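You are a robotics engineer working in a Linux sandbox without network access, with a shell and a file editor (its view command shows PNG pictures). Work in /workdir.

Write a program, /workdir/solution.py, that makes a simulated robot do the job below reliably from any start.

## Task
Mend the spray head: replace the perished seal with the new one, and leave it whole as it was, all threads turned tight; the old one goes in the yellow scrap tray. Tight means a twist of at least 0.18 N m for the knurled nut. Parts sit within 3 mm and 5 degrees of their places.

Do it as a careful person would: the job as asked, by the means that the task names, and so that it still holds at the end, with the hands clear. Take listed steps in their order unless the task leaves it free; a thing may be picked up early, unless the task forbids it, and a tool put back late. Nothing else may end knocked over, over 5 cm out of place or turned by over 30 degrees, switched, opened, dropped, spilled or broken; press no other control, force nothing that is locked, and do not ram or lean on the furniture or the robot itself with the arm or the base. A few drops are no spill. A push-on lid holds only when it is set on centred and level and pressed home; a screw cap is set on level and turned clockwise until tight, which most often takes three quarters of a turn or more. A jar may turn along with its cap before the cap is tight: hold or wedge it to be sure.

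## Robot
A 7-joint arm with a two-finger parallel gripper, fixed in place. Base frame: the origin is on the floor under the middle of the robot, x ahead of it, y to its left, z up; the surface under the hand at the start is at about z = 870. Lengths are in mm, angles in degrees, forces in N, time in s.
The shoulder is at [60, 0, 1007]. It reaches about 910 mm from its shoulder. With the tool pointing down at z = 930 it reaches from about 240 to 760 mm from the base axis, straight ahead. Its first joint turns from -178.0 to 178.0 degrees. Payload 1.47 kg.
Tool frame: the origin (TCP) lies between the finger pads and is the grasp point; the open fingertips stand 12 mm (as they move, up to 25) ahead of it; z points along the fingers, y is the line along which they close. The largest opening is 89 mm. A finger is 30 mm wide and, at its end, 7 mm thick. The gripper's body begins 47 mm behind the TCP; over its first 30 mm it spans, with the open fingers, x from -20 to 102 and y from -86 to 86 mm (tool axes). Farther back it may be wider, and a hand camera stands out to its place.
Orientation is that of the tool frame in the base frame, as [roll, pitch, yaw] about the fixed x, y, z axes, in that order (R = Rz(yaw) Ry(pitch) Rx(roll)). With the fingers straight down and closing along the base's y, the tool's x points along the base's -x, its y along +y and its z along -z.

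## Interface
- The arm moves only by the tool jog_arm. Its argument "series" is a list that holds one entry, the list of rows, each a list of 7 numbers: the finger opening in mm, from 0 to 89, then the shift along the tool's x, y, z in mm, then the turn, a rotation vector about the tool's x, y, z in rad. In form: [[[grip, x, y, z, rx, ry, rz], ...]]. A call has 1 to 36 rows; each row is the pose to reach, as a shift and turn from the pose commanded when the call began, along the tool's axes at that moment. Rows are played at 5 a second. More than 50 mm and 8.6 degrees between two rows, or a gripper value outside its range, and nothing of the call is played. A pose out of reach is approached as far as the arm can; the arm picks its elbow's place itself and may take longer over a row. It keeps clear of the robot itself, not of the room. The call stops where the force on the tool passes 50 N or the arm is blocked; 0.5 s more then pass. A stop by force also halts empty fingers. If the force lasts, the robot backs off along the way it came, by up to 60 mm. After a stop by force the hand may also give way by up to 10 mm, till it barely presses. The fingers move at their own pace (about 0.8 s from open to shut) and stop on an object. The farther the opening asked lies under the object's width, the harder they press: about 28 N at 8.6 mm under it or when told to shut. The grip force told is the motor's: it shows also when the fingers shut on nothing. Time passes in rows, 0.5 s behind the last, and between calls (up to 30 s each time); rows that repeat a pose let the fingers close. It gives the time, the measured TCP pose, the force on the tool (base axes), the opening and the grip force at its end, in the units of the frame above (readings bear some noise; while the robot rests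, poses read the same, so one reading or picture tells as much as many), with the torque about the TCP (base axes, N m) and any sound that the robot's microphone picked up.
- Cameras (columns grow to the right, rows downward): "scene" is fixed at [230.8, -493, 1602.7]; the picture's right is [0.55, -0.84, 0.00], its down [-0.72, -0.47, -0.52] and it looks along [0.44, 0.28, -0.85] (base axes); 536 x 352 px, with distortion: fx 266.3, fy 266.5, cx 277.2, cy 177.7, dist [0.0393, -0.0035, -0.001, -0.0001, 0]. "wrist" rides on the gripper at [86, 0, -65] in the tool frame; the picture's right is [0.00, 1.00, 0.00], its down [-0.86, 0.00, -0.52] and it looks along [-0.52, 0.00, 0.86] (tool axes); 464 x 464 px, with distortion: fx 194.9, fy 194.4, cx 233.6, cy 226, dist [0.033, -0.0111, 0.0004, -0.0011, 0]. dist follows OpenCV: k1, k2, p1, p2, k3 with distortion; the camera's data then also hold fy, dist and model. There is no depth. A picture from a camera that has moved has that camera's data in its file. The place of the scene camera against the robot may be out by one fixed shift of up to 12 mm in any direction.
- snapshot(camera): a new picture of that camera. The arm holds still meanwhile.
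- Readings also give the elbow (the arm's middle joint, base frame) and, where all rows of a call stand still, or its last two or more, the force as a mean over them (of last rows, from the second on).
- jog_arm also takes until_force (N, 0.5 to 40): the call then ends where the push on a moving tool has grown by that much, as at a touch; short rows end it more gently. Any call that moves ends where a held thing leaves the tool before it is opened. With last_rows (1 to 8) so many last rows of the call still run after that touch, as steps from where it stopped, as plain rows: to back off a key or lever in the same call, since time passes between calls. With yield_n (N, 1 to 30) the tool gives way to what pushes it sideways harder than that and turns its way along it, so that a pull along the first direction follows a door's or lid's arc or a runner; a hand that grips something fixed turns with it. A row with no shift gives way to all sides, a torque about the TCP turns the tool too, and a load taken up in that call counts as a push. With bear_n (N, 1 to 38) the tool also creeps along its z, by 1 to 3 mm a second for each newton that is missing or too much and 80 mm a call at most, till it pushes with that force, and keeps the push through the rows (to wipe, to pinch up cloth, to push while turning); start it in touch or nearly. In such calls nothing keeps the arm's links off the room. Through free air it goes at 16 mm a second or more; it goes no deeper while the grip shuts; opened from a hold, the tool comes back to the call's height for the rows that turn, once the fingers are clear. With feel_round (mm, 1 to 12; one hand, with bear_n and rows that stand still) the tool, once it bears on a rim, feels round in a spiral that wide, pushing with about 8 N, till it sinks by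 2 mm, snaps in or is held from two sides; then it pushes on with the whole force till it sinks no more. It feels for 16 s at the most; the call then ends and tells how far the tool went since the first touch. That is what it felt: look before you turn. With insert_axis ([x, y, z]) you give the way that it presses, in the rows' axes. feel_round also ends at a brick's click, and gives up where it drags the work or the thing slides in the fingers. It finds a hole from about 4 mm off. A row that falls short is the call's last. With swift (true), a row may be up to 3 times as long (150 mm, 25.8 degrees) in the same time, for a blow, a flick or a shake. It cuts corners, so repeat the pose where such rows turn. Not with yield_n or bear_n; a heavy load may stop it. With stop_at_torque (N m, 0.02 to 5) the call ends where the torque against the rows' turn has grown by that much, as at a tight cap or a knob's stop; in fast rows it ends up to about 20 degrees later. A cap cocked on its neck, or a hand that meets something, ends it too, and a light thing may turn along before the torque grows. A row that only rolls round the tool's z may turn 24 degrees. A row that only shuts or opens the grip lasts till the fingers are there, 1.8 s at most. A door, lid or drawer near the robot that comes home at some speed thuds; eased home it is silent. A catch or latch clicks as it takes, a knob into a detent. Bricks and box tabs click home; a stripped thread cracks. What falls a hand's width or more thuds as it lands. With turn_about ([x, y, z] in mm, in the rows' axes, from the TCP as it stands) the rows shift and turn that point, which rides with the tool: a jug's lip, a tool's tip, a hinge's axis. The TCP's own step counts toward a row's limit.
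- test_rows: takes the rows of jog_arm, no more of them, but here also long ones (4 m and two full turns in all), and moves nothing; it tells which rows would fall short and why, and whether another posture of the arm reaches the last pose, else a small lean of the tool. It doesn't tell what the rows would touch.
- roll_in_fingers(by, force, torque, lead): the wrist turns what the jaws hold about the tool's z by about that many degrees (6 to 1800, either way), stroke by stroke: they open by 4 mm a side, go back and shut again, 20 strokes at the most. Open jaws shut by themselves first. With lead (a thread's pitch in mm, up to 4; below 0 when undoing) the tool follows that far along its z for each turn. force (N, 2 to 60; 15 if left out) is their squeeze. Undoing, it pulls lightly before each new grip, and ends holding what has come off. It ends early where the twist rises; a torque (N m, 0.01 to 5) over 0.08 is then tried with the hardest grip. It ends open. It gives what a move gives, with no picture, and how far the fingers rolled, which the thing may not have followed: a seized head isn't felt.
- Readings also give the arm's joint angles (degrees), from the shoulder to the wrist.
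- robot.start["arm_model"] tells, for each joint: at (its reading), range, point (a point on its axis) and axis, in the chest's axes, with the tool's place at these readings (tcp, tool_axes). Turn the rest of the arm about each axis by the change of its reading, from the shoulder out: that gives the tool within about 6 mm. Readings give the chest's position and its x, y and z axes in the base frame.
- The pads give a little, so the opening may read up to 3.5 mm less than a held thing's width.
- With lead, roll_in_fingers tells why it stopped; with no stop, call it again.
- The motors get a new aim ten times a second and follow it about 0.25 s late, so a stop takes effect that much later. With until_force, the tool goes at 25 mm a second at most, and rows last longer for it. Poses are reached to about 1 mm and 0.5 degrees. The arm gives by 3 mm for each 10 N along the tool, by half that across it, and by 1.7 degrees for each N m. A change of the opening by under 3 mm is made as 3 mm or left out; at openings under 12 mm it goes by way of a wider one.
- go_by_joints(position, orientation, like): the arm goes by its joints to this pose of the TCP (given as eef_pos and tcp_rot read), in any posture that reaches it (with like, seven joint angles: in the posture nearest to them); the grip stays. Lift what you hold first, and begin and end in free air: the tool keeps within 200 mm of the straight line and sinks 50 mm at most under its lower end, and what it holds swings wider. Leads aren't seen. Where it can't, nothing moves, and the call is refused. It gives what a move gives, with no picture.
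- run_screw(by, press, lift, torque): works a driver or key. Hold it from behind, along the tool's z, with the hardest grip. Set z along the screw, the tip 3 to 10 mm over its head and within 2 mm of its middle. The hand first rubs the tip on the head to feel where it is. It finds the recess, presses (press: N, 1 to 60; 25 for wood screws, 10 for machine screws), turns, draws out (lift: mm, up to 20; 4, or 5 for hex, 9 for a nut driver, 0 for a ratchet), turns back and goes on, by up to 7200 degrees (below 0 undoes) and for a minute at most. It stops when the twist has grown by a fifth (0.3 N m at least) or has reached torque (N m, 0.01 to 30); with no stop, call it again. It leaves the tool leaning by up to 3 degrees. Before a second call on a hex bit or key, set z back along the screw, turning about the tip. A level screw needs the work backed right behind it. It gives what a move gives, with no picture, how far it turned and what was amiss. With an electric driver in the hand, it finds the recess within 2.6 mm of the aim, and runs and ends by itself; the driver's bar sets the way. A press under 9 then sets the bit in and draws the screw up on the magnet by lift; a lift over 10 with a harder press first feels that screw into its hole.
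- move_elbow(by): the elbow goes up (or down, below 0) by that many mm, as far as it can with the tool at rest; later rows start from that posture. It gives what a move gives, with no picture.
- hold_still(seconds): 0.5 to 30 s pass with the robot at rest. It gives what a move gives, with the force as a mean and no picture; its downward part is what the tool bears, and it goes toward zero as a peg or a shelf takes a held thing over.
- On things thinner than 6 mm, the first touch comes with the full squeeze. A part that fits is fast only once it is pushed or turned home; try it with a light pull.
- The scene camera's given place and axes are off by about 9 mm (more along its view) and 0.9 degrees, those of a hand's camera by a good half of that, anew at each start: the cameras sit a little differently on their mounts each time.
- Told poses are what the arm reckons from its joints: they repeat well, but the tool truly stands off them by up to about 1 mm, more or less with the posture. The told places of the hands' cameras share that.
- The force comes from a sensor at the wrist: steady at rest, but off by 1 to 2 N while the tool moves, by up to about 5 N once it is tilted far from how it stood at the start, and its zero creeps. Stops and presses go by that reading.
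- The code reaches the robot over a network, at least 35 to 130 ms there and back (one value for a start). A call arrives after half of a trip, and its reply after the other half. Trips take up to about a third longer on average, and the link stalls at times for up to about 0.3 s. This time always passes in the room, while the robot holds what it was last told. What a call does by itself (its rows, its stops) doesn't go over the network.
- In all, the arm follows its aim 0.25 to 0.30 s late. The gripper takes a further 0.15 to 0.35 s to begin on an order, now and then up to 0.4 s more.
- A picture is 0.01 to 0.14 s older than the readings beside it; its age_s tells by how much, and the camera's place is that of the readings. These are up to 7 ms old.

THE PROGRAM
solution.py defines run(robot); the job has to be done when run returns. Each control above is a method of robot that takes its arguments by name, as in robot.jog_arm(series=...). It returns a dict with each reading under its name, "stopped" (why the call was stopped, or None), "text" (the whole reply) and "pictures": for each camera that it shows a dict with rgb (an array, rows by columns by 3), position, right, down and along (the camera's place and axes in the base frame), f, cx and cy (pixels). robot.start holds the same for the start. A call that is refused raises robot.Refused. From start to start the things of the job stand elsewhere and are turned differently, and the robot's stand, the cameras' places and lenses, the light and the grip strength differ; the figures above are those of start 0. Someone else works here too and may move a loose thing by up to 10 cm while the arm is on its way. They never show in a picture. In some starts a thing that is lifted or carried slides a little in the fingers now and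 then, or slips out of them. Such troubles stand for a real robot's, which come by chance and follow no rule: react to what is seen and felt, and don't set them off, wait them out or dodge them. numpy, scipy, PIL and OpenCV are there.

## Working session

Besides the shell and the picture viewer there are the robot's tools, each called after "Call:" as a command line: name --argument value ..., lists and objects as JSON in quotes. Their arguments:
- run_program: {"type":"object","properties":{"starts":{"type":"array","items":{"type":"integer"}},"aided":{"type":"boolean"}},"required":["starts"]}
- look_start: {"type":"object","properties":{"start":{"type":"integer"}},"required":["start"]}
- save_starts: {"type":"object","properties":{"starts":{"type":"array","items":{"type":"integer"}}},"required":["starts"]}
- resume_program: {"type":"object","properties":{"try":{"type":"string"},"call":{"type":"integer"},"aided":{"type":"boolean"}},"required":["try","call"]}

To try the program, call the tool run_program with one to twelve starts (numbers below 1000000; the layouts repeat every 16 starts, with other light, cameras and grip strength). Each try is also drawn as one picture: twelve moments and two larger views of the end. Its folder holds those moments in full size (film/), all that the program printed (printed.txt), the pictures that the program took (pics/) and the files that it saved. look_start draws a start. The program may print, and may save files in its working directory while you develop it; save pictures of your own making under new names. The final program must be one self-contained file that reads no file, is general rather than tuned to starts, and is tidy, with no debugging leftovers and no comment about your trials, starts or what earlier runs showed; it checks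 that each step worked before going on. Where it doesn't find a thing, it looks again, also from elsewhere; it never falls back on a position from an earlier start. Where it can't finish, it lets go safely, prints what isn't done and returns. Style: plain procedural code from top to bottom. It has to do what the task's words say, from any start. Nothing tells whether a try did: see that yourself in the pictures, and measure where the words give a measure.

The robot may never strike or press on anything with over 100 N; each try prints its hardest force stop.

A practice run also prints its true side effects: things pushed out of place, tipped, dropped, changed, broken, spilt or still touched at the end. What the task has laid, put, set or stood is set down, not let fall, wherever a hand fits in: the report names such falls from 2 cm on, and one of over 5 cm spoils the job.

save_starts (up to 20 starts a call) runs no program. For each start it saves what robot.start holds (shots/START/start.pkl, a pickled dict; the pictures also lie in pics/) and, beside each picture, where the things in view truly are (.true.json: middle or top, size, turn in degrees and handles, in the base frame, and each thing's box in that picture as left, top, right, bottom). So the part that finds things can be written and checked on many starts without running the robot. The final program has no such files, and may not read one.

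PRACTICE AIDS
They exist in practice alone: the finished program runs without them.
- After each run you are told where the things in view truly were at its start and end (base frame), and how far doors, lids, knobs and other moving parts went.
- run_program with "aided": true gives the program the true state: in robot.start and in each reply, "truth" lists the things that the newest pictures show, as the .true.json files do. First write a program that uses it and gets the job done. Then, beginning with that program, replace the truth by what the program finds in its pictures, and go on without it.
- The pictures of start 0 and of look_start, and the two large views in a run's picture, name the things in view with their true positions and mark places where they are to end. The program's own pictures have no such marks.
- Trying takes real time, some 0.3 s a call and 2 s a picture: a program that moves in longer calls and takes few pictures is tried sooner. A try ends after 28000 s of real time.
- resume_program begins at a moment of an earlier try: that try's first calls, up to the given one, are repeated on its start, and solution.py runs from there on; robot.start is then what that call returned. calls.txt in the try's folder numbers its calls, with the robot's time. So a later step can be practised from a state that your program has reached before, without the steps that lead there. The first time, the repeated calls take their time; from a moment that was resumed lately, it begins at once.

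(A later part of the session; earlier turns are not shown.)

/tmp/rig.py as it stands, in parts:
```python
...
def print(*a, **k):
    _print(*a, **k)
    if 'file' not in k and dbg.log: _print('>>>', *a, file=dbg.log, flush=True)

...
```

Call:
run_program --starts '[212,213,413,215]' --aided true

```text
start 212: the program ran to its end; ended at 477 s after 246 calls; force stops 0; side effects: none; picture: runs/052_start212/film.png
truly, at the start (base frame, mm): spray head middle [644.0, -148.0, 926.0], turned -121.0 degrees; new seal middle [567.0, -267.0, 891.0], turned -135.0 degrees; spray plate middle [644.0, -148.0, 950.0], turned -121.0 degrees; guard ring middle [644.0, -148.0, 955.0], turned -121.0 degrees; knurled nut middle [644.0, -148.0, 968.0], turned -121.0 degrees; yellow scrap tray top [488.0, -297.0, 882.0], turned -135.0 degrees; repair board middle [605.0, -180.0, 882.0], turned -135.0 degrees; scrap tray middle [488.0, -297.0, 887.0], turned -135.0 degrees; steel parts dish middle [318.0, -318.0, 891.0], turned -135.0 degrees
truly, at the end (base frame, mm): spray head middle [643.0, -149.0, 926.0], turned -121.0 degrees; spray plate middle [642.0, -149.0, 950.0], turned 173.0 degrees; guard ring middle [642.0, -149.0, 955.0], turned -125.0 degrees; knurled nut middle [542.0, -38.0, 878.0], turned 12.0 degrees; perished seal middle [484.0, -298.0, 886.0], turned 167.0 degrees; yellow scrap tray top [487.0, -298.0, 882.0], turned -135.0 degrees; repair board middle [604.0, -181.0, 882.0], turned -135.0 degrees; scrap tray middle [487.0, -298.0, 887.0], turned -135.0 degrees; laundry plug fuse drawer middle [820.0, -269.0, 1030.0], slid to -0.0 (shut 0.0, open 135.0); urn lid knob drawer middle [820.0, -269.0, 1115.0], slid to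 0.0 (shut 0.0, open 135.0); peeler control knob drawer middle [820.0, -269.0, 1200.0], slid to 0.0 (shut 0.0, open 135.0); laundry control knob drawer middle [693.0, -396.0, 1030.0], slid to 0.0 (shut 0.0, open 135.0); urn control knob drawer middle [693.0, -396.0, 1115.0], slid to -0.0 (shut 0.0, open 135.0); laundry sealing ring drawer middle [948.0, -141.0, 1030.0], slid to 0.0 (shut 0.0, open 135.0); urn sealing ring drawer middle [948.0, -141.0, 1115.0], slid to 0.0 (shut 0.0, open 135.0); spray head leaflet middle [795.0, 240.0, 1003.0], turned -134.0 degrees
truly, parts that move: peeler table foot drawer slides from 0 (shut) to 135 (open) mm: 0 at the start, 0 to 0 on the way, 0 at the end; urn plug fuse drawer slides from 0 (shut) to 135 (open) mm: 0 at the start, 0 to 0 on the way, 0 at the end; peeler hose tail drawer slides from 0 (shut) to 135 (open) mm: 0 at the start, 0 to 0 on the way, 0 at the end; urn control knob drawer slides from 0 (shut) to 135 (open) mm: -0 at the start, -0 to -0 on the way, -0 at the end; laundry plug fuse drawer slides from 0 (shut) to 135 (open) mm: -0 at the start, -0 to -0 on the way, -0 at the end; urn lid knob drawer slides from 0 (shut) to 135 (open) mm: 0 at the start, 0 to 0 on the way, 0 at the end; laundry control knob drawer slides from 0 (shut) to 135 (open) mm: 0 at the start, 0 to 0 on the way, 0 at the end; peeler control knob drawer slides from 0 (shut) to 135 (open) mm: 0 at the start, 0 to 0 on the way, 0 at the end
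rig: no wall for disc
rig: wall 38 from plate
the plate lies too cramped for its usual grip; trying again
rig: no wall for ring
rig: wall 35 from nut
the nut lies too cramped for its usual grip; trying again
Stopped: the nut is lost. Not done: fit the nut, tighten the nut.
t 477.0 real 961 cpu 100

start 213: the program ran to its end; ended at 445 s after 223 calls; force stops 0; side effects: none; picture: runs/052_start213/film.png
truly, at the start (base frame, mm): spray head middle [432.0, -441.0, 926.0], turned -133.0 degrees; new seal middle [355.0, -550.0, 891.0], turned -135.0 degrees; spray plate middle [432.0, -441.0, 950.0], turned -133.0 degrees; guard ring middle [432.0, -441.0, 955.0], turned -133.0 degrees; knurled nut middle [433.0, -441.0, 968.0], turned -133.0 degrees; yellow scrap tray top [276.0, -580.0, 882.0], turned -135.0 degrees; steel parts dish middle [106.0, -601.0, 891.0], turned -135.0 degrees; scrap tray middle [276.0, -580.0, 887.0], turned -135.0 degrees
truly, at the end (base frame, mm): spray head middle [433.0, -440.0, 926.0], turned -133.0 degrees; new seal middle [432.0, -440.0, 944.0], turned -179.0 degrees; swirl disc middle [432.0, -440.0, 952.0], turned -81.0 degrees; spray plate middle [260.0, -386.0, 880.0], turned -142.0 degrees; guard ring middle [373.0, -273.0, 879.0], turned -125.0 degrees; knurled nut middle [317.0, -329.0, 878.0], turned -14.0 degrees; perished seal middle [277.0, -578.0, 886.0], turned -74.0 degrees; yellow scrap tray top [276.0, -580.0, 882.0], turned -135.0 degrees; repair board middle [393.0, -463.0, 882.0], turned -135.0 degrees; scrap tray middle [276.0, -580.0, 887.0], turned -135.0 degrees; steel parts dish middle [106.0, -601.0, 891.0], turned -135.0 degrees
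truly, parts that move: peeler control knob drawer slides from 0 (shut) to 135 (open) mm: 0 at the start, 0 to 0 on the way, 0 at the end; laundry plug fuse drawer slides from 0 (shut) to 135 (open) mm: -0 at the start, -0 to -0 on the way, -0 at the end; urn lid knob drawer slides from 0 (shut) to 135 (open) mm: 0 at the start, 0 to 0 on the way, 0 at the end; laundry control knob drawer slides from 0 (shut) to 135 (open) mm: 0 at the start, 0 to 0 on the way, 0 at the end; urn control knob drawer slides from 0 (shut) to 135 (open) mm: -0 at the start, -0 to -0 on the way, -0 at the end; peeler hose tail drawer slides from 0 (shut) to 135 (open) mm: 0 at the start, 0 to 0 on the way, 0 at the end; laundry sealing ring drawer slides from 0 (shut) to 135 (open) mm: 0 at the start, 0 to 0 on the way, 0 at the end; urn sealing ring drawer slides from 0 (shut) to 135 (open) mm: 0 at the start, 0 to 0 on the way, 0 at the end
rig: wall 53 from disc
the disc lies too cramped for its usual grip; trying again
rig: wall 65 from plate
the plate lies too cramped for its usual grip; trying again
the way is blocked; trying again
the way is blocked; trying again
the way is blocked; trying again
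the way is blocked; trying again
the way is blocked; trying again
the way is blocked; trying again
the way is blocked; trying again
the way is blocked; trying again
the way is blocked; trying again
the way is blocked; trying again
the way is blocked; trying again
the way is blocked; trying again
the way is blocked; trying again
Stopped: the plate could not be put in its place. Not done: fit the plate, fit the ring, fit the nut, tighten the nut.
t 445.4 real 835 cpu 78

start 413: the program ran to its end; ended at 706 s after 391 calls; force stops 0; side effects: none; picture: runs/052_start413/film.png
truly, at the start (base frame, mm): spray head middle [638.0, -234.0, 926.0], turned -128.0 degrees; new seal middle [567.0, -338.0, 891.0], turned -135.0 degrees; spray plate middle [638.0, -234.0, 950.0], turned -128.0 degrees; guard ring middle [638.0, -234.0, 955.0], turned -128.0 degrees; knurled nut middle [638.0, -234.0, 968.0], turned -128.0 degrees; yellow scrap tray top [488.0, -368.0, 882.0], turned -135.0 degrees
truly, at the end (base frame, mm): spray head middle [637.0, -234.0, 926.0], turned -128.0 degrees; spray plate middle [637.0, -234.0, 950.0], turned -84.0 degrees; guard ring middle [637.0, -235.0, 955.0], turned 165.0 degrees; knurled nut middle [637.0, -234.0, 968.0], turned 13.0 degrees; perished seal middle [485.0, -369.0, 886.0], turned 161.0 degrees; yellow scrap tray top [487.0, -368.0, 882.0], turned -135.0 degrees; repair board middle [604.0, -251.0, 882.0], turned -135.0 degrees; scrap tray middle [487.0, -368.0, 887.0], turned -135.0 degrees; laundry plug fuse drawer middle [820.0, -339.0, 1030.0], slid to -0.0 (shut 0.0, open 135.0); laundry control knob drawer middle [693.0, -467.0, 1030.0], slid to 0.0 (shut 0.0, open 135.0); urn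 control knob drawer middle [693.0, -467.0, 1115.0], slid to -0.0 (shut 0.0, open 135.0); peeler hose tail drawer middle [693.0, -467.0, 1200.0], slid to 0.0 (shut 0.0, open 135.0); steel parts dish middle [318.0, -389.0, 891.0], turned -135.0 degrees; laundry sealing ring drawer middle [948.0, -212.0, 1030.0], slid to 0.0 (shut 0.0, open 135.0); spray head leaflet middle [872.0, 113.0, 1003.0], turned -139.0 degrees; laundry table foot drawer middle [566.0, -594.0, 1030.0], slid to 0.0 (shut 0.0, open 135.0)
truly, parts that move: laundry plug fuse drawer slides from 0 (shut) to 135 (open) mm: -0 at the start, -0 to -0 on the way, -0 at the end; urn lid knob drawer slides from 0 (shut) to 135 (open) mm: 0 at the start, 0 to 0 on the way, 0 at the end; laundry control knob drawer slides from 0 (shut) to 135 (open) mm: 0 at the start, 0 to 0 on the way, 0 at the end; urn control knob drawer slides from 0 (shut) to 135 (open) mm: -0 at the start, -0 to -0 on the way, -0 at the end; peeler control knob drawer slides from 0 (shut) to 135 (open) mm: 0 at the start, 0 to 0 on the way, 0 at the end; peeler hose tail drawer slides from 0 (shut) to 135 (open) mm: 0 at the start, 0 to 0 on the way, 0 at the end; laundry sealing ring drawer slides from 0 (shut) to 135 (open) mm: 0 at the start, 0 to 0 on the way, 0 at the end; urn sealing ring drawer slides from 0 (shut) to 135 (open) mm: 0 at the start, 0 to 0 on the way, 0 at the end
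rig: no wall for disc
rig: wall 11 from plate
the plate lies too cramped for its usual grip; trying again
rig: wall 53 from ring
the ring lies too cramped for its usual grip; trying again
rig: wall 11 from nut
the nut lies too cramped for its usual grip; trying again
The spray head is mended.
t 706.1 real 1566 cpu 75

start 215: the program ran to its end; ended at 729 s after 384 calls; force stops 0; side effects: none; picture: runs/052_start215/film.png
truly, at the start (base frame, mm): spray head middle [675.0, -250.0, 926.0], turned -125.0 degrees; new seal middle [602.0, -373.0, 891.0], turned -135.0 degrees; spray plate middle [675.0, -250.0, 950.0], turned -125.0 degrees; guard ring middle [675.0, -250.0, 955.0], turned -125.0 degrees; knurled nut middle [675.0, -250.0, 968.0], turned -125.0 degrees; yellow scrap tray top [521.0, -305.0, 882.0], turned -112.0 degrees; scrap tray middle [521.0, -305.0, 887.0], turned -112.0 degrees; steel parts dish middle [354.0, -424.0, 891.0], turned -135.0 degrees; repair board middle [640.0, -286.0, 882.0], turned -135.0 degrees; peeler hose tail drawer middle [728.0, -502.0, 1200.0], slid to 0.0 (shut 0.0, open 135.0); peeler table foot drawer middle [601.0, -629.0, 1200.0], slid to 0.0 (shut 0.0, open 135.0); urn control knob drawer middle [728.0, -502.0, 1115.0], slid to -0.0 (shut 0.0, open 135.0); urn plug fuse drawer middle [601.0, -629.0, 1115.0], slid to 0.0 (shut 0.0, open 135.0); sink hose tail drawer middle [728.0, -502.0, 1285.0], slid to 0.0 (shut 0.0, open 135.0); sink table foot drawer middle [601.0, -629.0, 1285.0], slid to 0.0 (shut 0.0, open 135.0); table foot middle [623.0, -595.0, 1029.0], turned 114.0 degrees
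truly, at the end (base frame, mm): spray head middle [675.0, -250.0, 926.0], turned -126.0 degrees; spray plate middle [674.0, -251.0, 950.0], turned 165.0 degrees; guard ring middle [674.0, -250.0, 955.0], turned -135.0 degrees; knurled nut middle [675.0, -250.0, 968.0], turned -130.0 degrees; perished seal middle [521.0, -306.0, 886.0], turned -172.0 degrees; yellow scrap tray top [521.0, -305.0, 882.0], turned -112.0 degrees; repair board middle [640.0, -286.0, 882.0], turned -135.0 degrees; scrap tray middle [521.0, -305.0, 887.0], turned -112.0 degrees; laundry plug fuse drawer middle [856.0, -375.0, 1030.0], slid to -0.0 (shut 0.0, open 135.0); urn lid knob drawer middle [856.0, -375.0, 1115.0], slid to 0.0 (shut 0.0, open 135.0); peeler control knob drawer middle [856.0, -375.0, 1200.0], slid to 0.0 (shut 0.0, open 135.0); laundry control knob drawer middle [728.0, -502.0, 1030.0], slid to 0.0 (shut 0.0, open 135.0); urn control knob drawer middle [728.0, -502.0, 1115.0], slid to -0.0 (shut 0.0, open 135.0); steel parts dish middle [354.0, -424.0, 891.0], turned -135.0 degrees; laundry sealing ring drawer middle [983.0, -248.0, 1030.0], slid to 0.0 (shut 0.0, open 135.0); sink sealing ring drawer middle [856.0, -375.0, 1285.0], slid to -0.0 (shut 0.0, open 135.0)
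truly, parts that move: peeler hose tail drawer slides from 0 (shut) to 135 (open) mm: 0 at the start, 0 to 0 on the way, 0 at the end; peeler table foot drawer slides from 0 (shut) to 135 (open) mm: 0 at the start, 0 to 0 on the way, 0 at the end; urn control knob drawer slides from 0 (shut) to 135 (open) mm: -0 at the start, -0 to -0 on the way, -0 at the end; urn plug fuse drawer slides from 0 (shut) to 135 (open) mm: 0 at the start, 0 to 0 on the way, 0 at the end; sink hose tail drawer slides from 0 (shut) to 135 (open) mm: 0 at the start, 0 to 0 on the way, 0 at the end; sink table foot drawer slides from 0 (shut) to 135 (open) mm: 0 at the start, 0 to 0 on the way, 0 at the end; laundry plug fuse drawer slides from 0 (shut) to 135 (open) mm: -0 at the start, -0 to -0 on the way, -0 at the end; urn lid knob drawer slides from 0 (shut) to 135 (open) mm: 0 at the start, 0 to 0 on the way, 0 at the end
rig: no wall for disc
rig: wall 50 from plate
the plate lies too cramped for its usual grip; trying again
rig: no wall for ring
the ring is not seen where it was; trying again
rig: wall 44 from nut
the nut lies too cramped for its usual grip; trying again
Stopped: the nut is tight but stands too high. Not done: tighten the nut.
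t 729.3 real 1647 cpu 67
```

```bash
cd /workdir; cp final_v2.py solution.py; cd runs; tail -22 052_start215/log.txt | cut -c1-200; echo; grep -n -B8 -m1 '^calibrate' 052_start215/log.txt >/dev/null; awk '/===== calibrate/,/===== unscrew/' 052_start215/log.txt | grep -E ' g0 | g44 ' | cut -c1-200; echo ---213; awk '/===== plate fit/,0' 052_start213/log.txt | cut -c1-160 | head -32; echo ---212; awk '/===== nut fit/,0' 052_start212/log.txt | cut -c1-160 | head -60
```

```text
  #368 704.6 3 g17  [675.1, -249.2, 990.5] e [-0.3  0.7  1.2] [ 0.1  0.  -0.3] F [0.6, -0.2, 2.8] T 0.24 g 26.8 24.8 J [132, -64, -98, 45, -65, 103, -122]  
  #369 705.9 3 g17  [675.0, -249.1, 990.3] e [-0.4  0.8  1. ] [ 0.1 -0.1 -0.3] F [0.5, -0.1, 3.0] T 0.23 g 26.8 25.1 J [131, -63, -99, 46, -65, 102, -114]  
  #370 707.1 3 g17  [675.0, -249.2, 990.1] e [-0.4  0.7  0.8] [ 0.  -0.1 -0.2] F [0.6, -0.4, 3.2] T 0.13 g 26.4 24.3 J [131, -63, -99, 46, -64, 102, -106]  
  #371 708.3 3 g17  [674.9, -248.8, 989.9] e [-0.5  1.1  0.6] [-0.  -0.  -0.5] F [-3.2, 1.8, 3.8] T 0.23 g 26.0 23.8 J [131, -63, -100, 46, -64, 102, -98]  
  #372 709.5 3 g17  [675.3, -249.7, 989.8] e [-0.1  0.2  0.5] [ 0.1  0.2 -0.6] F [-1.9, 1.0, 3.7] T 0.22 g 26.8 24.9 J [132, -63, -100, 46, -64, 102, -91]  
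  #373 710.8 3 g17  [675.3, -249.6, 989.7] e [-0.1  0.3  0.4] [ 0.1  0.2 -0.3] F [0.7, -0.1, 0.7] T 0.16 g 26.8 25.2 J [132, -63, -101, 46, -63, 102, -83]  
  #374 712.0 3 g17  [675.1, -250.0, 989.7] e [-0.3 -0.1  0.4] [ 0.2 -0.2 -0.2] F [-0.5, 0.5, 1.0] T 0.12 g 26.8 24.8 J [132, -62, -101, 46, -63, 102, -75]  
  #375 713.2 3 g17  [674.3, -251.0, 989.6] e [-1.1 -1.1  0.3] [ 0.2 -0.3 -0.3] F [-3.2, -0.1, 0.7] T 0.3 g 26.0 23.7 J [132, -61, -106, 46, -59, 100, -68]  
tight -0.56 [-0.02, 0.11, 0.3]
  #376 715.1 1 g36  [674.3, -251.1, 989.6] e [-1.1 -1.2  0.3] [ 0.2 -0.3 -0.1] F [0.1, -0.4, 0.7] T -0.01 g 35.2 0.1 J [132, -61, -105, 46, -59, 100, -67]  
  #377 717.1 3 g36  [675.6, -250.9, 1013.7] e [ 0.5 -0.7 -0.7] [-0.3 -0.1  0.4] F [0.5, -0.4, 0.5] T -0.01 g 35.6 0.1 J [136, -60, -106, 38, -59, 104, -69]  
stance [496.0, 0.0] room 12.83
travel 1 needed 5.76 has 6.46
  #378 719.8 10 g0  [676.3, -249.7, 1016.9] e [ 0.9  0.2 -0.8] [-0.2  0.1  0. ] F [0.0, -0.2, 0.2] T -0.02 g 0.0 20.0 J [138, -62, -102, 35, -64, 106, -142]  
  #379 721.6 6 g0 u3 [675.7, -250.1, 1004.9] e [ 0.3 -0.2 -0.8] [-0.2 -0.   0.1] F [0.4, -0.4, 0.6] T -0.01 g 0.0 20.1 J [134, -62, -101, 41, -63, 104, -140]  
  #380 724.3 15 g0 u3 [675.3, -249.3, 1000.0] e [-0.1  0.6  0. ] [-0.2 -0.   0.1] F [-0.6, -0.5, 1.3] T -0.01 g 0.0 19.9 J [133, -62, -100, 43, -63, 103, -139] stopped in row 10: the force on the tool
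  #381 725.4 2 g0  [675.5, -249.6, 1015.7] e [ 0.1  0.3 -0.3] [-0.2 -0.1  0.1] F [-0.4, -0.1, 0.1] T -0.02 g 0.0 20.3 J [137, -62, -102, 37, -64, 106, -141]  
  #382 726.8 1 g44  [675.5, -249.5, 1015.4] e [ 0.   0.3 -0.5] [-0.2 -0.   0.1] F [-0.2, -0.3, 0.1] T -0.02 g 43.6 0.0 J [137, -62, -102, 37, -64, 106, -141]  
>>> Stopped: the nut is tight but stands too high. Not done: tighten the nut.
  #383 727.9 2 g44 u8 [675.6, -249.6, 1022.3] e [ 0.1  0.1 -0.2] [-0.2 -0.   0.1] F [-0.3, -0.5, 0.5] T -0.02 g 43.6 0.0 J [139, -62, -102, 33, -64, 107, -143]  
  #384 729.3 4 g44  [598.1, -172.0, 1060.2] e [ 0.3 -0.2 -0.3] [ 0.3 -0.1  0.1] F [-0.2, -0.1, 0.0] T -0.01 g 43.6 0.0 J [112, -52, -86, 75, -54, 102, -124]  
>>> t 729.3 real 1647 cpu 67

  #25 43.8 8 g0  [675.6, -248.9, 1017.9] e [-0.1  0.7  0.7] [ 0.2 -0.1 -0.3] F [0.0, 0.1, 0.4] T -0.01 g 0.0 22.2 J [-22, 47, 0, 39, 0, 94, -158]  
  #26 45.8 7 g0 u3 [675.7, -249.7, 1005.1] e [ 0.  -0.1 -0.1] [ 0.2 -0.  -0.2] F [0.0, 0.2, 0.5] T -0.01 g 0.0 22.3 J [-22, 46, 0, 44, 0, 90, -158]  
  #27 48.1 15 g0 u3 [675.6, -249.8, 1001.7] e [-0.1 -0.2 -0. ] [ 0.2 -0.  -0.1] F [-0.5, -0.2, 1.2] T 0.0 g 0.0 22.6 J [-22, 45, 0, 45, 0, 90, -158] stopped in row 8: the force on the tool changed by 
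  #28 49.4 2 g0  [675.8, -249.1, 1017.6] e [ 0.1  0.6 -0.1] [0. 0. 0.] F [-0.4, 0.0, -0.1] T 0.0 g 0.0 23.2 J [-22, 47, 0, 39, 0, 93, -158]  
  #29 50.8 1 g44  [675.7, -249.4, 1017.6] e [ 0.   0.1 -0.1] [0.  0.  0.1] F [-0.4, -0.1, 0.0] T 0.0 g 43.6 0.0 J [-22, 47, 0, 40, 0, 93, -158]  
---213
===== plate fit after call 213
stance [147.0, 0.0] room -5.83
>>> the plate lies too cramped for its usual grip; trying again
  #214 412.5 1 g47  [432.3, -440.5, 1005.5] e [-0.2  0.1 -0.4] [-0.4 -0.2  0.4] F [-0.3, -0.4, 0.1] T 0.01 g 47.3 0.1 J [-67, 21, 21, 85, -7, 76, 171]  
travel 1 needed 9.3 has 13.27
  #215 414.5 7 g70  [249.1, -339.4, 1031.9] e [-0.   0.5  0. ] [ 0.  -0.1  0.1] F [-0.4, -0.2, 0.0] T 0.02 g 70.0 0.1 J [-77, -24, 13, 131, 9, 65, 159]  
#216 pic 36
likely [(0.18, array([ 414., -435.,  960.])), (0.61, array([ 259., -386.,  890.])), (0.19, array([ 182., -251.,  890.])), (0.35, array([ 261., -388.,  890.])), 
travel 1 needed 9.3 has 13.38
  #217 424.6 1 g70  [277.5, -339.5, 1031.9] e [ 0.6 -0.   0. ] [0.  0.  0.2] F [-0.2, -0.4, -0.1] T 0.02 g 70.0 0.0 J [-75, -22, 15, 129, 9, 65, 159]  
#218 pic 37
travel 1 needed 9.3 has 17.92
  #219 425.6 1 g70  [266.1, -350.1, 1032.4] e [-0.2  0.   0.5] [-0.1 -0.1  0.1] F [-0.5, -0.4, 0.2] T 0.03 g 70.0 0.1 J [-76, -21, 14, 128, 8, 64, 159]  
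#220 pic 38
inspect plate 0.49 [ 259.77 -385.45  890.28] 0.46
inspect upturned plate -0.4 [ 258.84 -383.15  896.65] 24.67
inspect plate on its rim 0.05 [ 273.55 -392.35  899.47] 38.72
stance [447.0, 0.0] room 9.67
  #221 429.6 1 g62  [266.2, -350.0, 1032.2] e [-0.   0.1  0.2] [0.  0.  0.1] F [-0.4, -0.4, 0.2] T 0.03 g 61.9 0.0 J [-76, -21, 14, 128, 8, 64, 159]  
travel 5 needed 8.97 has -30.32
>>> the way is blocked; trying again
stance [447.0, 0.0] room 9.67
travel 5 needed 8.97 has -30.32
>>> the way is blocked; trying again
stance [447.0, 0.0] room 9.67
travel 5 needed 8.97 has -30.32
>>> the way is blocked; trying again
stance [447.0, 0.0] room 9.67
travel 5 needed 8.97 has -30.32
>>> the way is blocked; trying again
stance [447.0, 0.0] room 9.67
travel 5 needed 8.97 has -30.32
---212
===== nut fit after call 243
stance [521.0, 33.0] room -6.6
>>> the nut lies too cramped for its usual grip; trying again
  #244 444.8 1 g20  [658.4, -134.0, 1019.0] e [-0.2 -0.1  0.2] [-0.   0.  -0.1] F [0.5, 0.0, -0.6] T -0.01 g 19.5 0.0 J [5, 31, -26, 69, 13, 83, -153]  
travel 5 needed -20.04 has -26.86
travel 5 needed -20.04 has -26.86
travel 2 needed -20.04 has -26.24
travel 5 needed -20.04 has -26.86
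travel 2 needed -20.04 has -26.71
travel 2 needed -20.04 has -25.77
travel 5 needed -20.04 has -26.86
travel 5 needed -20.04 has -26.86
travel 2 needed -20.04 has -26.26
travel 2 needed -20.04 has -25.32
travel 5 needed -20.04 has -26.86
travel 5 needed -20.04 has -26.86
travel 2 needed -20.04 has -26.33
travel 2 needed -20.04 has -25.44
travel 5 needed -20.04 has -26.86
travel 5 needed -20.04 has -26.86
travel 2 needed -20.04 has -26.7
travel 2 needed -20.04 has -25.92
travel 5 needed -20.04 has -26.86
travel 5 needed -20.04 has -26.86
travel 5 needed -20.04 has -26.86
travel 2 needed -20.04 has -26.31
travel 5 needed -20.04 has -26.86
travel 5 needed -20.04 has -26.86
travel 2 needed -20.04 has -26.36
travel 5 needed -20.04 has -26.86
travel 2 needed -20.04 has -26.65
travel 5 needed -20.04 has -26.86
travel 2 needed -20.04 has -25.82
travel 2 needed -20.04 has -26.53
travel 2 needed -20.04 has -25.34
travel 5 needed -20.04 has -26.86
travel 1 needed -20.04 has -25.98
travel 5 needed -20.04 has -26.86
travel 2 needed -20.04 has -26.13
travel 5 needed -20.04 has -26.86
travel 2 needed -20.04 has -26.63
travel 5 needed -20.04 has -26.86
travel 5 needed -20.04 has -26.86
travel 5 needed -20.04 has -26.86
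travel 5 needed -20.04 has -26.86
travel 5 needed -20.04 has -26.86
travel 2 needed -20.04 has -25.09
travel 1 needed -20.04 has -25.75
travel 2 needed -20.04 has -25.59
travel 2 needed -20.04 has -25.93
travel 2 needed -20.04 has -26.33
travel 2 needed -20.04 has -26.46
travel 5 needed -20.04 has -26.86
travel 5 needed -20.04 has -26.86
travel 5 needed -20.04 has -26.86
travel 5 needed -20.04 has -26.86
travel 5 needed -20.04 has -26.86
travel 5 needed -20.04 has -26.86
travel 5 needed -20.04 has -26.86
travel 5 needed -20.04 has -26.86
```

```bash
cd /workdir/runs; awk '/===== plate fit/,/===== screw_down/' 052_start215/log.txt | grep -E '^  #|^=====|^>>>|^stance' | sed -E 's/ e \[.*\] T / T /' | cut -c1-130 | awk 'NR%2==1 || /=====|>>>|stance/' | head -90; awk '/===== screw_down/,0' 052_start215/log.txt | tail -40 | head -22| sed -E 's/ e \[.*\] F / F /' | cut -c1-150; grep -h '^tight' 0[345]*/log.txt | awk '{print $2}' | sort -n | tr '\n' ' '
```

```text
===== plate fit after call 178
stance [518.0, 33.0] room -5.17
>>> the plate lies too cramped for its usual grip; trying again
  #180 331.5 7 g70  [541.3, -62.6, 1032.1] T 0.0 g 69.5 0.0 J [-20, -5, 13, 114, -1, 64, -165]  
  #184 342.9 1 g70  [542.2, -88.6, 1032.2] T 0.0 g 69.5 0.0 J [-21, -4, 11, 112, -1, 64, -165]  
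stance [190.0, 3.0] room 9.79
  #186 346.8 1 g62  [541.3, -88.5, 1032.7] T 0.0 g 61.6 0.1 J [-21, -4, 11, 113, -1, 64, -165]  
  #188 355.4 22 g62  [513.0, -194.8, 1032.7] T 0.0 g 61.6 0.1 J [84, -12, -101, 102, -12, 76, -7]  
  #190 361.8 4 g62  [575.2, -74.0, 1032.8] T 0.0 g 61.6 0.0 J [112, -12, -115, 100, -12, 72, 170]  
  #192 365.6 9 g62 u4 [575.4, -73.9, 898.9] T 0.0 g 61.6 0.0 J [119, -20, -123, 114, -20, 53, 176]  
  #194 369.3 8 g40 u5 [575.7, -74.1, 930.9] T -0.01 g 48.8 24.0 J [117, -18, -120, 112, -17, 57, 174]  
  #196 378.9 19 g40  [409.6, -204.9, 930.4] T -0.02 g 48.8 24.0 J [64, -71, -68, 131, -65, 91, -116]  
  #198 383.2 8 g40 u3 [410.2, -205.7, 899.7] T -0.01 g 48.8 24.2 J [63, -72, -72, 134, -68, 88, -116] stopped in row 6: the force 
  #200 386.4 3 g60  [409.6, -206.4, 930.6] T 0.0 g 60.5 0.1 J [63, -70, -69, 131, -64, 91, -117]  
  #203 398.5 2 g70  [437.2, -168.8, 1032.2] T 0.0 g 70.4 0.0 J [69, -63, -58, 122, -56, 96, -120]  
stance [495.0, 0.0] room 15.62
  #209 406.5 8 g60 u4 [419.4, -214.0, 899.2] T 0.0 g 60.5 0.1 J [66, -70, -75, 128, -66, 89, -118]  
  #211 410.1 8 g40 u5 [418.8, -214.2, 931.4] T -0.01 g 48.8 22.8 J [67, -69, -71, 126, -62, 93, -119]  
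  #213 413.1 2 g40  [675.7, -251.1, 1008.7] T 0.0 g 48.8 23.2 J [136, -63, -98, 38, -67, 106, -141]  
  #216 416.2 1 g40 u4 [675.9, -249.1, 987.7] T -0.01 g 48.8 22.6 J [132, -64, -97, 46, -66, 103, -138]  
  #218 419.6 10 g40 u3 [675.0, -249.4, 982.5] T -0.01 g 48.8 22.2 J [130, -64, -97, 47, -66, 102, -137]  
  #220 423.0 7 g40 u3 [675.5, -249.8, 968.8] T 0.0 g 48.8 22.6 J [129, -65, -97, 50, -66, 100, -136] stopped in row 7: the force o
  #222 425.6 4 g57  [674.3, -248.9, 1009.0] T -0.01 g 57.2 0.0 J [134, -63, -98, 41, -66, 105, -139]  
stance [496.0, 3.0] room 17.25
stance [496.0, 3.0] room 17.25
stance [496.0, 3.0] room 17.25
stance [496.0, 3.0] room 17.25
stance [496.0, 3.0] room 17.25
stance [496.0, 3.0] room 17.25
stance [496.0, 3.0] room 17.25
stance [496.0, 3.0] room 17.25
stance [496.0, 3.0] room 17.25
stance [496.0, 3.0] room 17.25
stance [496.0, 3.0] room 16.78
stance [496.0, 3.0] room 13.78
stance [496.0, 3.0] room 10.78
stance [476.0, 3.0] room 9.78
stance [456.0, 3.0] room 10.09
stance [456.0, 6.0] room 9.37
stance [452.0, 9.0] room 9.82
stance [448.0, 12.0] room 9.8
stance [448.0, 15.0] room 10.23
stance [448.0, 18.0] room 9.79
stance [444.0, 18.0] room 8.47
stance [440.0, 21.0] room 9.47
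stance [444.0, 24.0] room 7.77
stance [448.0, 30.0] room 6.58
>>> rig: no wall for ring
===== ring fit after call 223
stance [496.0, 3.0] room 17.25
  #224 429.4 3 g22  [611.1, -220.0, 1008.9] T 0.0 g 22.4 0.0 J [111, -59, -88, 75, -60, 100, -127]  
>>> the ring is not seen where it was; trying again
  #229 437.9 4 g70  [517.6, -67.9, 1032.2] T 0.01 g 69.5 0.0 J [90, -57, -65, 114, -57, 91, -124]  
stance [493.0, 3.0] room 17.25
  #235 445.0 8 g22 u4 [514.9, -95.7, 908.8] T 0.0 g 21.6 0.1 J [90, -59, -81, 121, -62, 81, -102]  
  #237 449.2 8 g9 u5 [515.4, -96.3, 941.7] T -0.01 g 14.3 16.4 J [90, -58, -77, 118, -59, 84, -103]  
  #239 452.0 2 g9  [690.0, -232.5, 1018.9] T -0.01 g 14.3 16.6 J [137, -61, -101, 41, -65, 103, -137]  
  #242 456.6 10 g9 u3 [690.4, -233.8, 995.8] T 0.0 g 14.1 16.1 J [133, -62, -100, 47, -65, 100, -134]  
  #244 459.2 1 g20  [690.6, -233.3, 994.5] T 0.0 g 19.6 0.1 J [133, -62, -100, 48, -65, 100, -134]  
stance [494.0, 0.0] room 13.08
stance [494.0, 0.0] room 13.08
stance [494.0, 0.0] room 13.08
stance [494.0, 0.0] room 10.2
stance [510.0, 0.0] room 8.68
stance [510.0, 0.0] room 5.68
stance [510.0, 21.0] room 7.87
stance [510.0, 30.0] room 7.62
stance [510.0, 33.0] room 5.5
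stance [510.0, 33.0] room 2.5
stance [510.0, 33.0] room -0.5
stance [510.0, 33.0] room -3.5
stance [510.0, 33.0] room -6.5
stance [183.0, 6.0] room 8.39
>>> rig: wall 44 from nut
===== nut fit after call 246
stance [510.0, 33.0] room -6.5
>>> the nut lies too cramped for its usual grip; trying again
  #247 464.9 1 g20  [690.2, -233.7, 1019.0] T -0.01 g 19.6 0.0 J [137, -61, -101, 40, -65, 103, -136]  
  #250 471.7 1 g70  [520.9, -166.9, 1031.9] T 0.0 g 69.5 0.0 J [84, -55, -70, 108, -57, 91, -126]  
stance [183.0, 9.0] room 10.88
  #255 477.4 2 g40  [512.6, -195.2, 1032.1] T -0.01 g 39.6 0.1 J [88, -56, -74, 99, -53, 98, -133]  
  #257 487.5 22 g40  [513.0, -194.7, 1032.3] T -0.01 g 39.6 0.1 J [93, -7, -112, 103, -7, 75, 159]  
  #259 490.3 3 g40  [560.4, -142.2, 934.6] T 0.0 g 39.6 0.1 J [102, -12, -116, 118, -12, 48, 169]  
  #261 493.8 1 g17  [560.0, -143.2, 902.4] T 0.0 g 26.8 25.4 J [104, -16, -118, 120, -17, 44, 172]  
  #263 497.9 3 g17  [558.7, -143.0, 1022.0] T 0.0 g 26.8 26.0 J [95, -3, -111, 109, 0, 61, 161]  
  #265 504.2 22 g17  [512.8, -194.6, 1022.9] T -0.01 g 26.8 25.9 J [80, -25, -89, 104, -26, 78, 10]  
  #267 509.9 2 g17  [535.4, -161.6, 1022.2] T 0.02 g 26.8 25.6 J [87, -53, -73, 108, -58, 89, -113]  
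  #269 513.3 8 g17 u3 [536.2, -161.2, 905.0] T 0.01 g 26.8 26.3 J [87, -58, -84, 119, -69, 77, -108]  
  #271 516.4 1 g38  [536.1, -161.2, 902.7] T 0.01 g 38.1 0.0 J [87, -59, -84, 119, -69, 77, -108]  
  #273 518.9 3 g70  [516.4, -143.1, 1032.5] T 0.0 g 70.0 0.1 J [84, -56, -68, 111, -57, 90, -126]  
  #350 679.9 3 g17  [675.8, -249.8, 991.5] F [0.2, -1.1, 3.2] T 0.07 g 26.0 22.7 J [132, -64, -98, 45, -66, 103, -138]  
  #351 681.1 3 g17  [675.6, -249.8, 991.4] F [-0.2, -1.5, 3.2] T 0.12 g 26.0 22.8 J [132, -64, -98, 46, -65, 103, -130]  
  #352 682.3 3 g17  [675.6, -249.8, 991.4] F [-0.9, -1.7, 3.4] T 0.12 g 26.0 22.2 J [132, -63, -99, 46, -65, 102, -122]  
  #353 683.6 3 g17  [675.5, -249.7, 991.4] F [-0.8, -1.6, 3.7] T 0.13 g 26.0 22.8 J [131, -63, -99, 46, -64, 102, -114]  
  #354 684.8 3 g17  [675.0, -249.6, 991.3] F [0.9, -1.5, 3.6] T 0.15 g 26.0 22.2 J [131, -63, -100, 46, -64, 102, -106]  
  #355 686.1 3 g17  [675.1, -249.6, 991.2] F [-0.5, -0.9, 3.0] T 0.16 g 26.0 22.5 J [132, -63, -100, 46, -63, 102, -98]  
  #356 687.4 3 g17  [674.9, -249.4, 991.2] F [0.7, -1.5, 4.0] T 0.21 g 26.0 22.2 J [131, -62, -101, 46, -63, 102, -91]  
  #357 688.6 3 g17  [674.8, -249.2, 991.1] F [0.7, -1.7, 3.8] T 0.23 g 26.4 22.5 J [131, -62, -101, 47, -62, 101, -82]  
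  #358 689.8 3 g17  [674.9, -249.1, 991.0] F [-0.6, -1.3, 4.4] T 0.26 g 26.4 22.8 J [132, -62, -102, 46, -62, 101, -75]  
  #359 691.1 3 g17  [675.1, -248.5, 991.1] F [0.3, -0.3, 3.9] T 0.2 g 26.8 23.2 J [131, -62, -102, 46, -61, 101, -67]  
  #360 692.3 3 g17  [675.2, -248.7, 990.8] F [0.0, -0.3, 3.5] T 0.16 g 26.8 24.3 J [132, -62, -103, 46, -61, 101, -59]  
  #361 693.6 3 g17  [674.9, -249.0, 990.5] F [-0.6, 1.2, 2.8] T 0.07 g 26.4 22.5 J [132, -61, -104, 47, -60, 100, -50]  
  #362 694.8 3 g17  [675.1, -248.7, 990.5] F [1.9, 0.2, 3.2] T 0.29 g 26.4 22.5 J [132, -61, -104, 46, -60, 100, -43]  
  #363 696.0 3 g17  [674.7, -249.1, 990.3] F [0.5, -0.1, 2.9] T 0.22 g 26.8 24.2 J [132, -61, -105, 46, -59, 100, -35]  
  #364 697.1 2 g17  [674.9, -249.0, 990.1] F [1.0, -0.2, 4.0] T 0.18 g 26.8 24.1 J [132, -61, -105, 46, -59, 100, -27]  
  #365 701.1 10 g17  [675.2, -249.2, 991.1] F [0.3, 0.3, 0.4] T 0.02 g 26.8 25.0 J [132, -64, -97, 45, -67, 103, -146]  
  #366 702.2 2 g17  [675.0, -249.1, 990.8] F [0.2, 0.0, 3.1] T 0.1 g 26.4 24.3 J [131, -64, -97, 46, -66, 103, -138]  
  #367 703.4 3 g17  [674.9, -249.0, 990.6] F [1.4, -0.4, 2.7] T 0.25 g 26.4 23.5 J [131, -64, -98, 46, -66, 103, -130]  
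  #368 704.6 3 g17  [675.1, -249.2, 990.5] F [0.6, -0.2, 2.8] T 0.24 g 26.8 24.8 J [132, -64, -98, 45, -65, 103, -122]  
  #369 705.9 3 g17  [675.0, -249.1, 990.3] F [0.5, -0.1, 3.0] T 0.23 g 26.8 25.1 J [131, -63, -99, 46, -65, 102, -114]  
  #370 707.1 3 g17  [675.0, -249.2, 990.1] F [0.6, -0.4, 3.2] T 0.13 g 26.4 24.3 J [131, -63, -99, 46, -64, 102, -106]  
  #371 708.3 3 g17  [674.9, -248.8, 989.9] F [-3.2, 1.8, 3.8] T 0.23 g 26.0 23.8 J [131, -63, -100, 46, -64, 102, -98]  
-0.56 -0.36 -0.31 -0.31 -0.31 -0.29 -0.29 -0.27 -0.27 -0.27 -0.27 -0.27 -0.24 -0.24 -0.24 -0.24 -0.24 -0.24 -0.24 -0.24 -0.24 -0.24 -0.24 -0.24 -0.24 -0.23 -0.22 -0.22 -0.22 -0.22 -0.22 -0.22 -0.22 -0.22 -0.22 -0.22 -0.22 -0.22 -0.22 -0.2 -0.2 -0.2 -0.2 -0.2 -0.2 -0.2 -0.2 -0.2 -0.2 -0.2 -0.2 -0.2 -0.2 -0.2 -0.2 -0.2 -0.19 -0.18 -0.18 -0.18 -0.18 -0.18 -0.18 -0.16 -0.13 
```

```bash
cd /workdir/runs; python3 - <<'EOF'
import glob,re,numpy as np
for f in sorted(glob.glob('0[345]*/log.txt')):
    t=open(f).read()
    if '\ntight ' not in t: continue
    a,b=t.split('\ntight ')[0],t.split('\ntight ')[1]
    T=[float(x) for x in re.findall(r' g17 .* T (-?[\d.]+) g',a)][-9:]
    g=re.findall(r' g17 .* T -?[\d.]+ g [\d.]+ ([\d.]+)',a)[-1]
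    z=re.findall(r'g0 u3 \[[^\]]*, ([\d.]+)\].*stopped',t)
    J=re.findall(r'J \[([^\]]*)\]',b)[0]
    print(f.split('/')[0],b.split()[0],g,T,round(float(z[-1])-float(z[0]),1) if len(z)>1 else None,J.split(',')[:3])
EOF
```

```text
030_start300 -0.2 24.8 [0.07, 0.1, 0.1, 0.13, 0.12, 0.21, 0.17, 0.23, 0.3] -0.2 ['-18', ' 28', ' 8']
030_start301 -0.24 24.2 [0.14, 0.12, 0.19, 0.14, 0.2, 0.23, 0.21, 0.29, 0.41] -0.3 ['-24', ' 31', ' 3']
030_start302 -0.27 25.3 [0.15, 0.17, 0.27, 0.29, 0.21, 0.17, 0.01, 0.29, 0.3] -0.1 ['-11', ' 23', ' 12']
030_start303 -0.2 26.3 [0.11, 0.13, 0.2, 0.14, 0.22, 0.19, 0.24, 0.29, 0.35] -0.3 ['-14', ' 4', ' -9']
030_start304 -0.24 25.7 [0.15, 0.16, 0.03, 0.2, 0.26, 0.27, 0.29, 0.02, 0.36] -0.1 ['-19', ' 25', ' 8']
030_start305 -0.22 23.8 [0.15, 0.15, 0.14, 0.13, 0.16, 0.19, 0.24, 0.24, 0.32] -0.1 ['-19', ' 21', ' 3']
030_start306 -0.22 23.8 [0.11, 0.13, 0.11, 0.15, 0.15, 0.17, 0.27, 0.22, 0.3] 0.1 ['-1', ' 5', ' 3']
030_start307 -0.2 25.4 [0.1, 0.12, 0.12, 0.11, 0.18, 0.16, 0.18, 0.23, 0.34] 0.0 ['-25', ' 20', ' -16']
030_start308 -0.36 25.7 [0.17, 0.24, 0.29, 0.28, 0.25, 0.2, 0.14, 0.0, 0.35] -0.1 ['-16', ' 25', ' 2']
030_start311 -0.24 23.6 [0.14, 0.14, 0.17, 0.09, 0.21, 0.2, 0.23, 0.29, 0.37] -0.2 ['-24', ' 46', ' 4']
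031_start210 -0.2 22.4 [0.08, 0.09, 0.1, 0.12, 0.15, 0.17, 0.22, 0.23, 0.38] 0.1 ['-107', ' -45', ' 84']
031_start213 -0.24 23.8 [0.12, 0.16, 0.17, 0.19, 0.18, 0.13, 0.23, 0.24, 0.3] 0.0 ['-58', ' 21', ' 10']
031_start217 -0.2 22.8 [0.07, 0.08, 0.1, 0.1, 0.11, 0.2, 0.18, 0.23, 0.3] -0.1 ['-2', ' 17', ' -8']
031_start222 -0.23 22.5 [0.12, 0.08, 0.18, 0.18, 0.18, 0.22, 0.23, 0.29, 0.3] -0.3 ['-4', ' 22', ' 3']
032_start104 -0.24 25.0 [0.07, 0.11, 0.15, 0.2, 0.15, 0.23, 0.23, 0.27, 0.3] 0.1 ['8', ' 14', ' -25']
032_start106 -0.18 22.4 [0.01, 0.14, 0.11, 0.16, 0.19, 0.21, 0.21, 0.24, 0.32] -0.4 ['-4', ' 20', ' -7']
032_start107 -0.2 23.0 [0.11, 0.17, 0.1, 0.11, 0.18, 0.21, 0.25, 0.29, 0.34] -0.1 ['1', ' 5', ' 6']
032_start111 -0.24 23.8 [0.11, 0.12, 0.14, 0.19, 0.17, 0.07, 0.29, 0.24, 0.42] -0.1 ['-13', ' 4', ' -10']
032_start215 -0.22 23.2 [0.1, 0.08, 0.12, 0.14, 0.14, 0.13, 0.19, 0.24, 0.31] -0.3 ['-22', ' 44', ' 1']
032_start220 -0.29 22.3 [0.17, 0.29, 0.27, 0.28, 0.29, 0.26, 0.19, 0.11, 0.33] -0.2 ['-6', ' 28', ' -9']
036_start401 -0.2 21.7 [0.11, 0.12, 0.15, 0.16, 0.17, 0.17, 0.28, 0.24, 0.3] -0.2 ['-19', ' 21', ' 4']
036_start402 -0.22 24.9 [0.1, 0.09, 0.16, 0.17, 0.14, 0.16, 0.27, 0.26, 0.36] -0.2 ['-118', ' -12', ' 114']
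036_start403 -0.22 22.2 [0.11, 0.1, 0.12, 0.18, 0.12, 0.2, 0.21, 0.28, 0.34] 0.2 ['-27', ' 21', ' -15']
036_start404 -0.22 23.4 [0.11, 0.11, 0.13, 0.14, 0.22, 0.2, 0.16, 0.22, 0.3] 0.1 ['-9', ' 26', ' -8']
036_start405 -0.2 28.2 [0.1, 0.11, 0.14, 0.16, 0.18, 0.19, 0.24, 0.28, 0.33] 0.0 ['-33', ' 22', ' -22']
036_start406 -0.18 22.1 [0.03, 0.08, 0.11, 0.12, 0.15, 0.26, 0.23, 0.25, 0.32] -0.3 ['-20', ' 12', ' -3']
036_start409 -0.22 22.2 [0.12, 0.09, 0.14, 0.13, 0.16, 0.17, 0.25, 0.24, 0.3] -0.2 ['-7', ' 17', ' -2']
036_start410 -0.27 24.3 [0.18, 0.16, 0.21, 0.21, 0.26, 0.19, 0.17, 0.26, 0.34] -0.1 ['-12', ' 20', ' 4']
036_start412 -0.22 23.9 [0.09, 0.12, 0.13, 0.14, 0.14, 0.2, 0.22, 0.27, 0.33] 0.0 ['-17', ' 28', ' 7']
036_start413 -0.22 23.5 [0.12, 0.12, 0.12, 0.14, 0.17, 0.2, 0.22, 0.27, 0.37] 0.0 ['-22', ' 31', ' 0']
036_start414 -0.2 24.0 [0.12, 0.12, 0.12, 0.12, 0.14, 0.26, 0.19, 0.22, 0.37] 0.0 ['-6', ' 22', ' 5']
036_start415 -0.2 23.4 [0.14, 0.1, 0.12, 0.12, 0.17, 0.15, 0.16, 0.17, 0.32] -0.2 ['-14', ' 5', ' -9']
043_start2009 -0.29 24.7 [0.25, 0.17, 0.2, 0.28, 0.26, 0.21, 0.11, 0.28, 0.34] -0.2 ['-4', ' 18', ' -6']
043_start2021 -0.16 22.8 [0.12, 0.06, 0.15, 0.14, 0.15, 0.18, 0.2, 0.24, 0.31] -0.1 ['-35', ' 21', ' -19']
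043_start2030 -0.2 25.6 [0.11, 0.1, 0.02, 0.15, 0.14, 0.17, 0.26, 0.27, 0.3] 0.0 ['-9', ' 22', ' 9']
043_start2031 -0.27 23.8 [0.14, 0.14, 0.19, 0.15, 0.13, 0.21, 0.24, 0.28, 0.3] 0.2 ['-13', ' 4', ' -10']
043_start2038 -0.27 23.8 [0.21, 0.17, 0.18, 0.24, 0.27, 0.22, 0.15, 0.24, 0.37] -0.1 ['-8', ' 12', ' -16']
043_start2039 -0.24 23.6 [0.1, 0.13, 0.08, 0.13, 0.15, 0.2, 0.22, 0.29, 0.37] 0.0 ['-24', ' 44', ' 4']
043_start2043 -0.2 25.2 [0.09, 0.11, 0.08, 0.1, 0.12, 0.18, 0.22, 0.25, 0.32] -0.3 ['-120', ' -8', ' 124']
043_start2053 -0.18 25.0 [0.06, 0.11, 0.1, 0.16, 0.16, 0.17, 0.22, 0.25, 0.3] 0.1 ['-52', ' 20', ' 2']
043_start2067 -0.27 25.1 [0.13, 0.14, 0.22, 0.21, 0.23, 0.19, 0.11, 0.15, 0.32] 0.1 ['-26', ' 20', ' -15']
043_start2085 -0.18 22.4 [0.02, 0.1, 0.11, 0.12, 0.16, 0.19, 0.21, 0.25, 0.33] -0.1 ['-50', ' 20', ' -1']
046_start209 -0.22 25.0 [0.11, 0.16, 0.14, 0.14, 0.18, 0.2, 0.21, 0.26, 0.38] -0.2 ['-10', ' 20', ' -8']
046_start210 -0.2 22.1 [0.1, 0.12, 0.1, 0.14, 0.17, 0.26, 0.25, 0.28, 0.33] -0.2 ['-130', ' -8', ' 129']
046_start211 -0.24 25.8 [0.12, 0.14, 0.19, 0.22, 0.2, 0.15, 0.19, 0.01, 0.3] 0.1 ['-41', ' 20', ' 2']
046_start213 -0.22 24.4 [0.1, 0.12, 0.12, 0.18, 0.17, 0.19, 0.21, 0.28, 0.34] -0.2 ['-32', ' 22', ' -22']
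046_start220 -0.13 25.7 [0.1, 0.11, 0.02, 0.1, 0.11, 0.11, 0.16, 0.14, 0.3] 0.0 ['5', ' 30', ' -24']
046_start222 -0.2 22.0 [0.11, 0.04, 0.11, 0.17, 0.18, 0.18, 0.2, 0.2, 0.3] -0.1 ['-13', ' 22', ' 15']
048_start212 -0.24 23.3 [0.09, 0.15, 0.18, 0.16, 0.14, 0.15, 0.22, 0.25, 0.35] -0.3 ['-16', ' 26', ' 3']
048_start217 -0.31 23.4 [0.21, 0.18, 0.28, 0.28, 0.26, 0.2, 0.15, 0.28, 0.32] -0.2 ['-6', ' 17', ' -4']
048_start219 -0.2 25.4 [0.09, 0.16, 0.12, 0.14, 0.12, 0.18, 0.24, 0.29, 0.3] -0.2 ['-105', ' -16', ' 105']
048_start747200 -0.31 23.9 [0.22, 0.22, 0.28, 0.22, 0.01, 0.24, 0.17, 0.25, 0.41] 0.2 ['4', ' 25', ' -18']
048_start982410 -0.18 24.5 [0.0, 0.08, 0.1, 0.1, 0.12, 0.15, 0.17, 0.26, 0.33] -0.2 ['-5', ' 20', ' -5']
049_start212 -0.22 22.6 [0.07, 0.12, 0.15, 0.17, 0.16, 0.18, 0.26, 0.22, 0.32] -0.3 ['-10', ' 26', ' -6']
049_start215 -0.24 23.7 [0.11, 0.1, 0.13, 0.08, 0.15, 0.18, 0.22, 0.25, 0.3] -0.3 ['-24', ' 44', ' 4']
049_start217 -0.2 22.6 [0.11, 0.1, 0.08, 0.11, 0.15, 0.17, 0.2, 0.23, 0.3] 0.3 ['-11', ' 17', ' 2']
049_start219 -0.18 24.3 [0.02, 0.11, 0.17, 0.12, 0.14, 0.18, 0.15, 0.24, 0.3] -0.3 ['-107', ' -14', ' 109']
050_start212 -0.24 24.3 [0.09, 0.14, 0.15, 0.2, 0.16, 0.08, 0.2, 0.24, 0.34] -0.2 ['-11', ' 26', ' -5']
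050_start215 -0.22 23.1 [0.13, 0.11, 0.12, 0.13, 0.18, 0.13, 0.2, 0.22, 0.36] 0.1 ['-24', ' 44', ' 4']
050_start217 -0.2 25.0 [0.07, 0.11, 0.14, 0.1, 0.15, 0.27, 0.25, 0.27, 0.31] 0.1 ['-4', ' 17', ' -6']
051_start212 -0.24 24.1 [0.1, 0.13, 0.15, 0.16, 0.24, 0.13, 0.21, 0.25, 0.32] 0.0 ['-12', ' 26', ' -3']
051_start217 -0.31 22.8 [0.17, 0.19, 0.21, 0.27, 0.28, 0.27, 0.18, 0.1, 0.39] -0.3 ['-5', ' 17', ' -5']
051_start224 -0.19 22.8 [0.12, 0.04, 0.16, 0.17, 0.21, 0.23, 0.02, 0.27, 0.33] 0.5 ['-20', ' 26', ' 11']
052_start215 -0.56 23.7 [0.25, 0.24, 0.23, 0.13, 0.23, 0.22, 0.16, 0.12, 0.3] -1.7 ['132', ' -61', ' -105']
052_start413 -0.24 24.4 [0.18, 0.15, 0.17, 0.17, 0.21, 0.2, 0.11, 0.27, 0.35] -0.5 ['-8', ' 32', ' -22']
```

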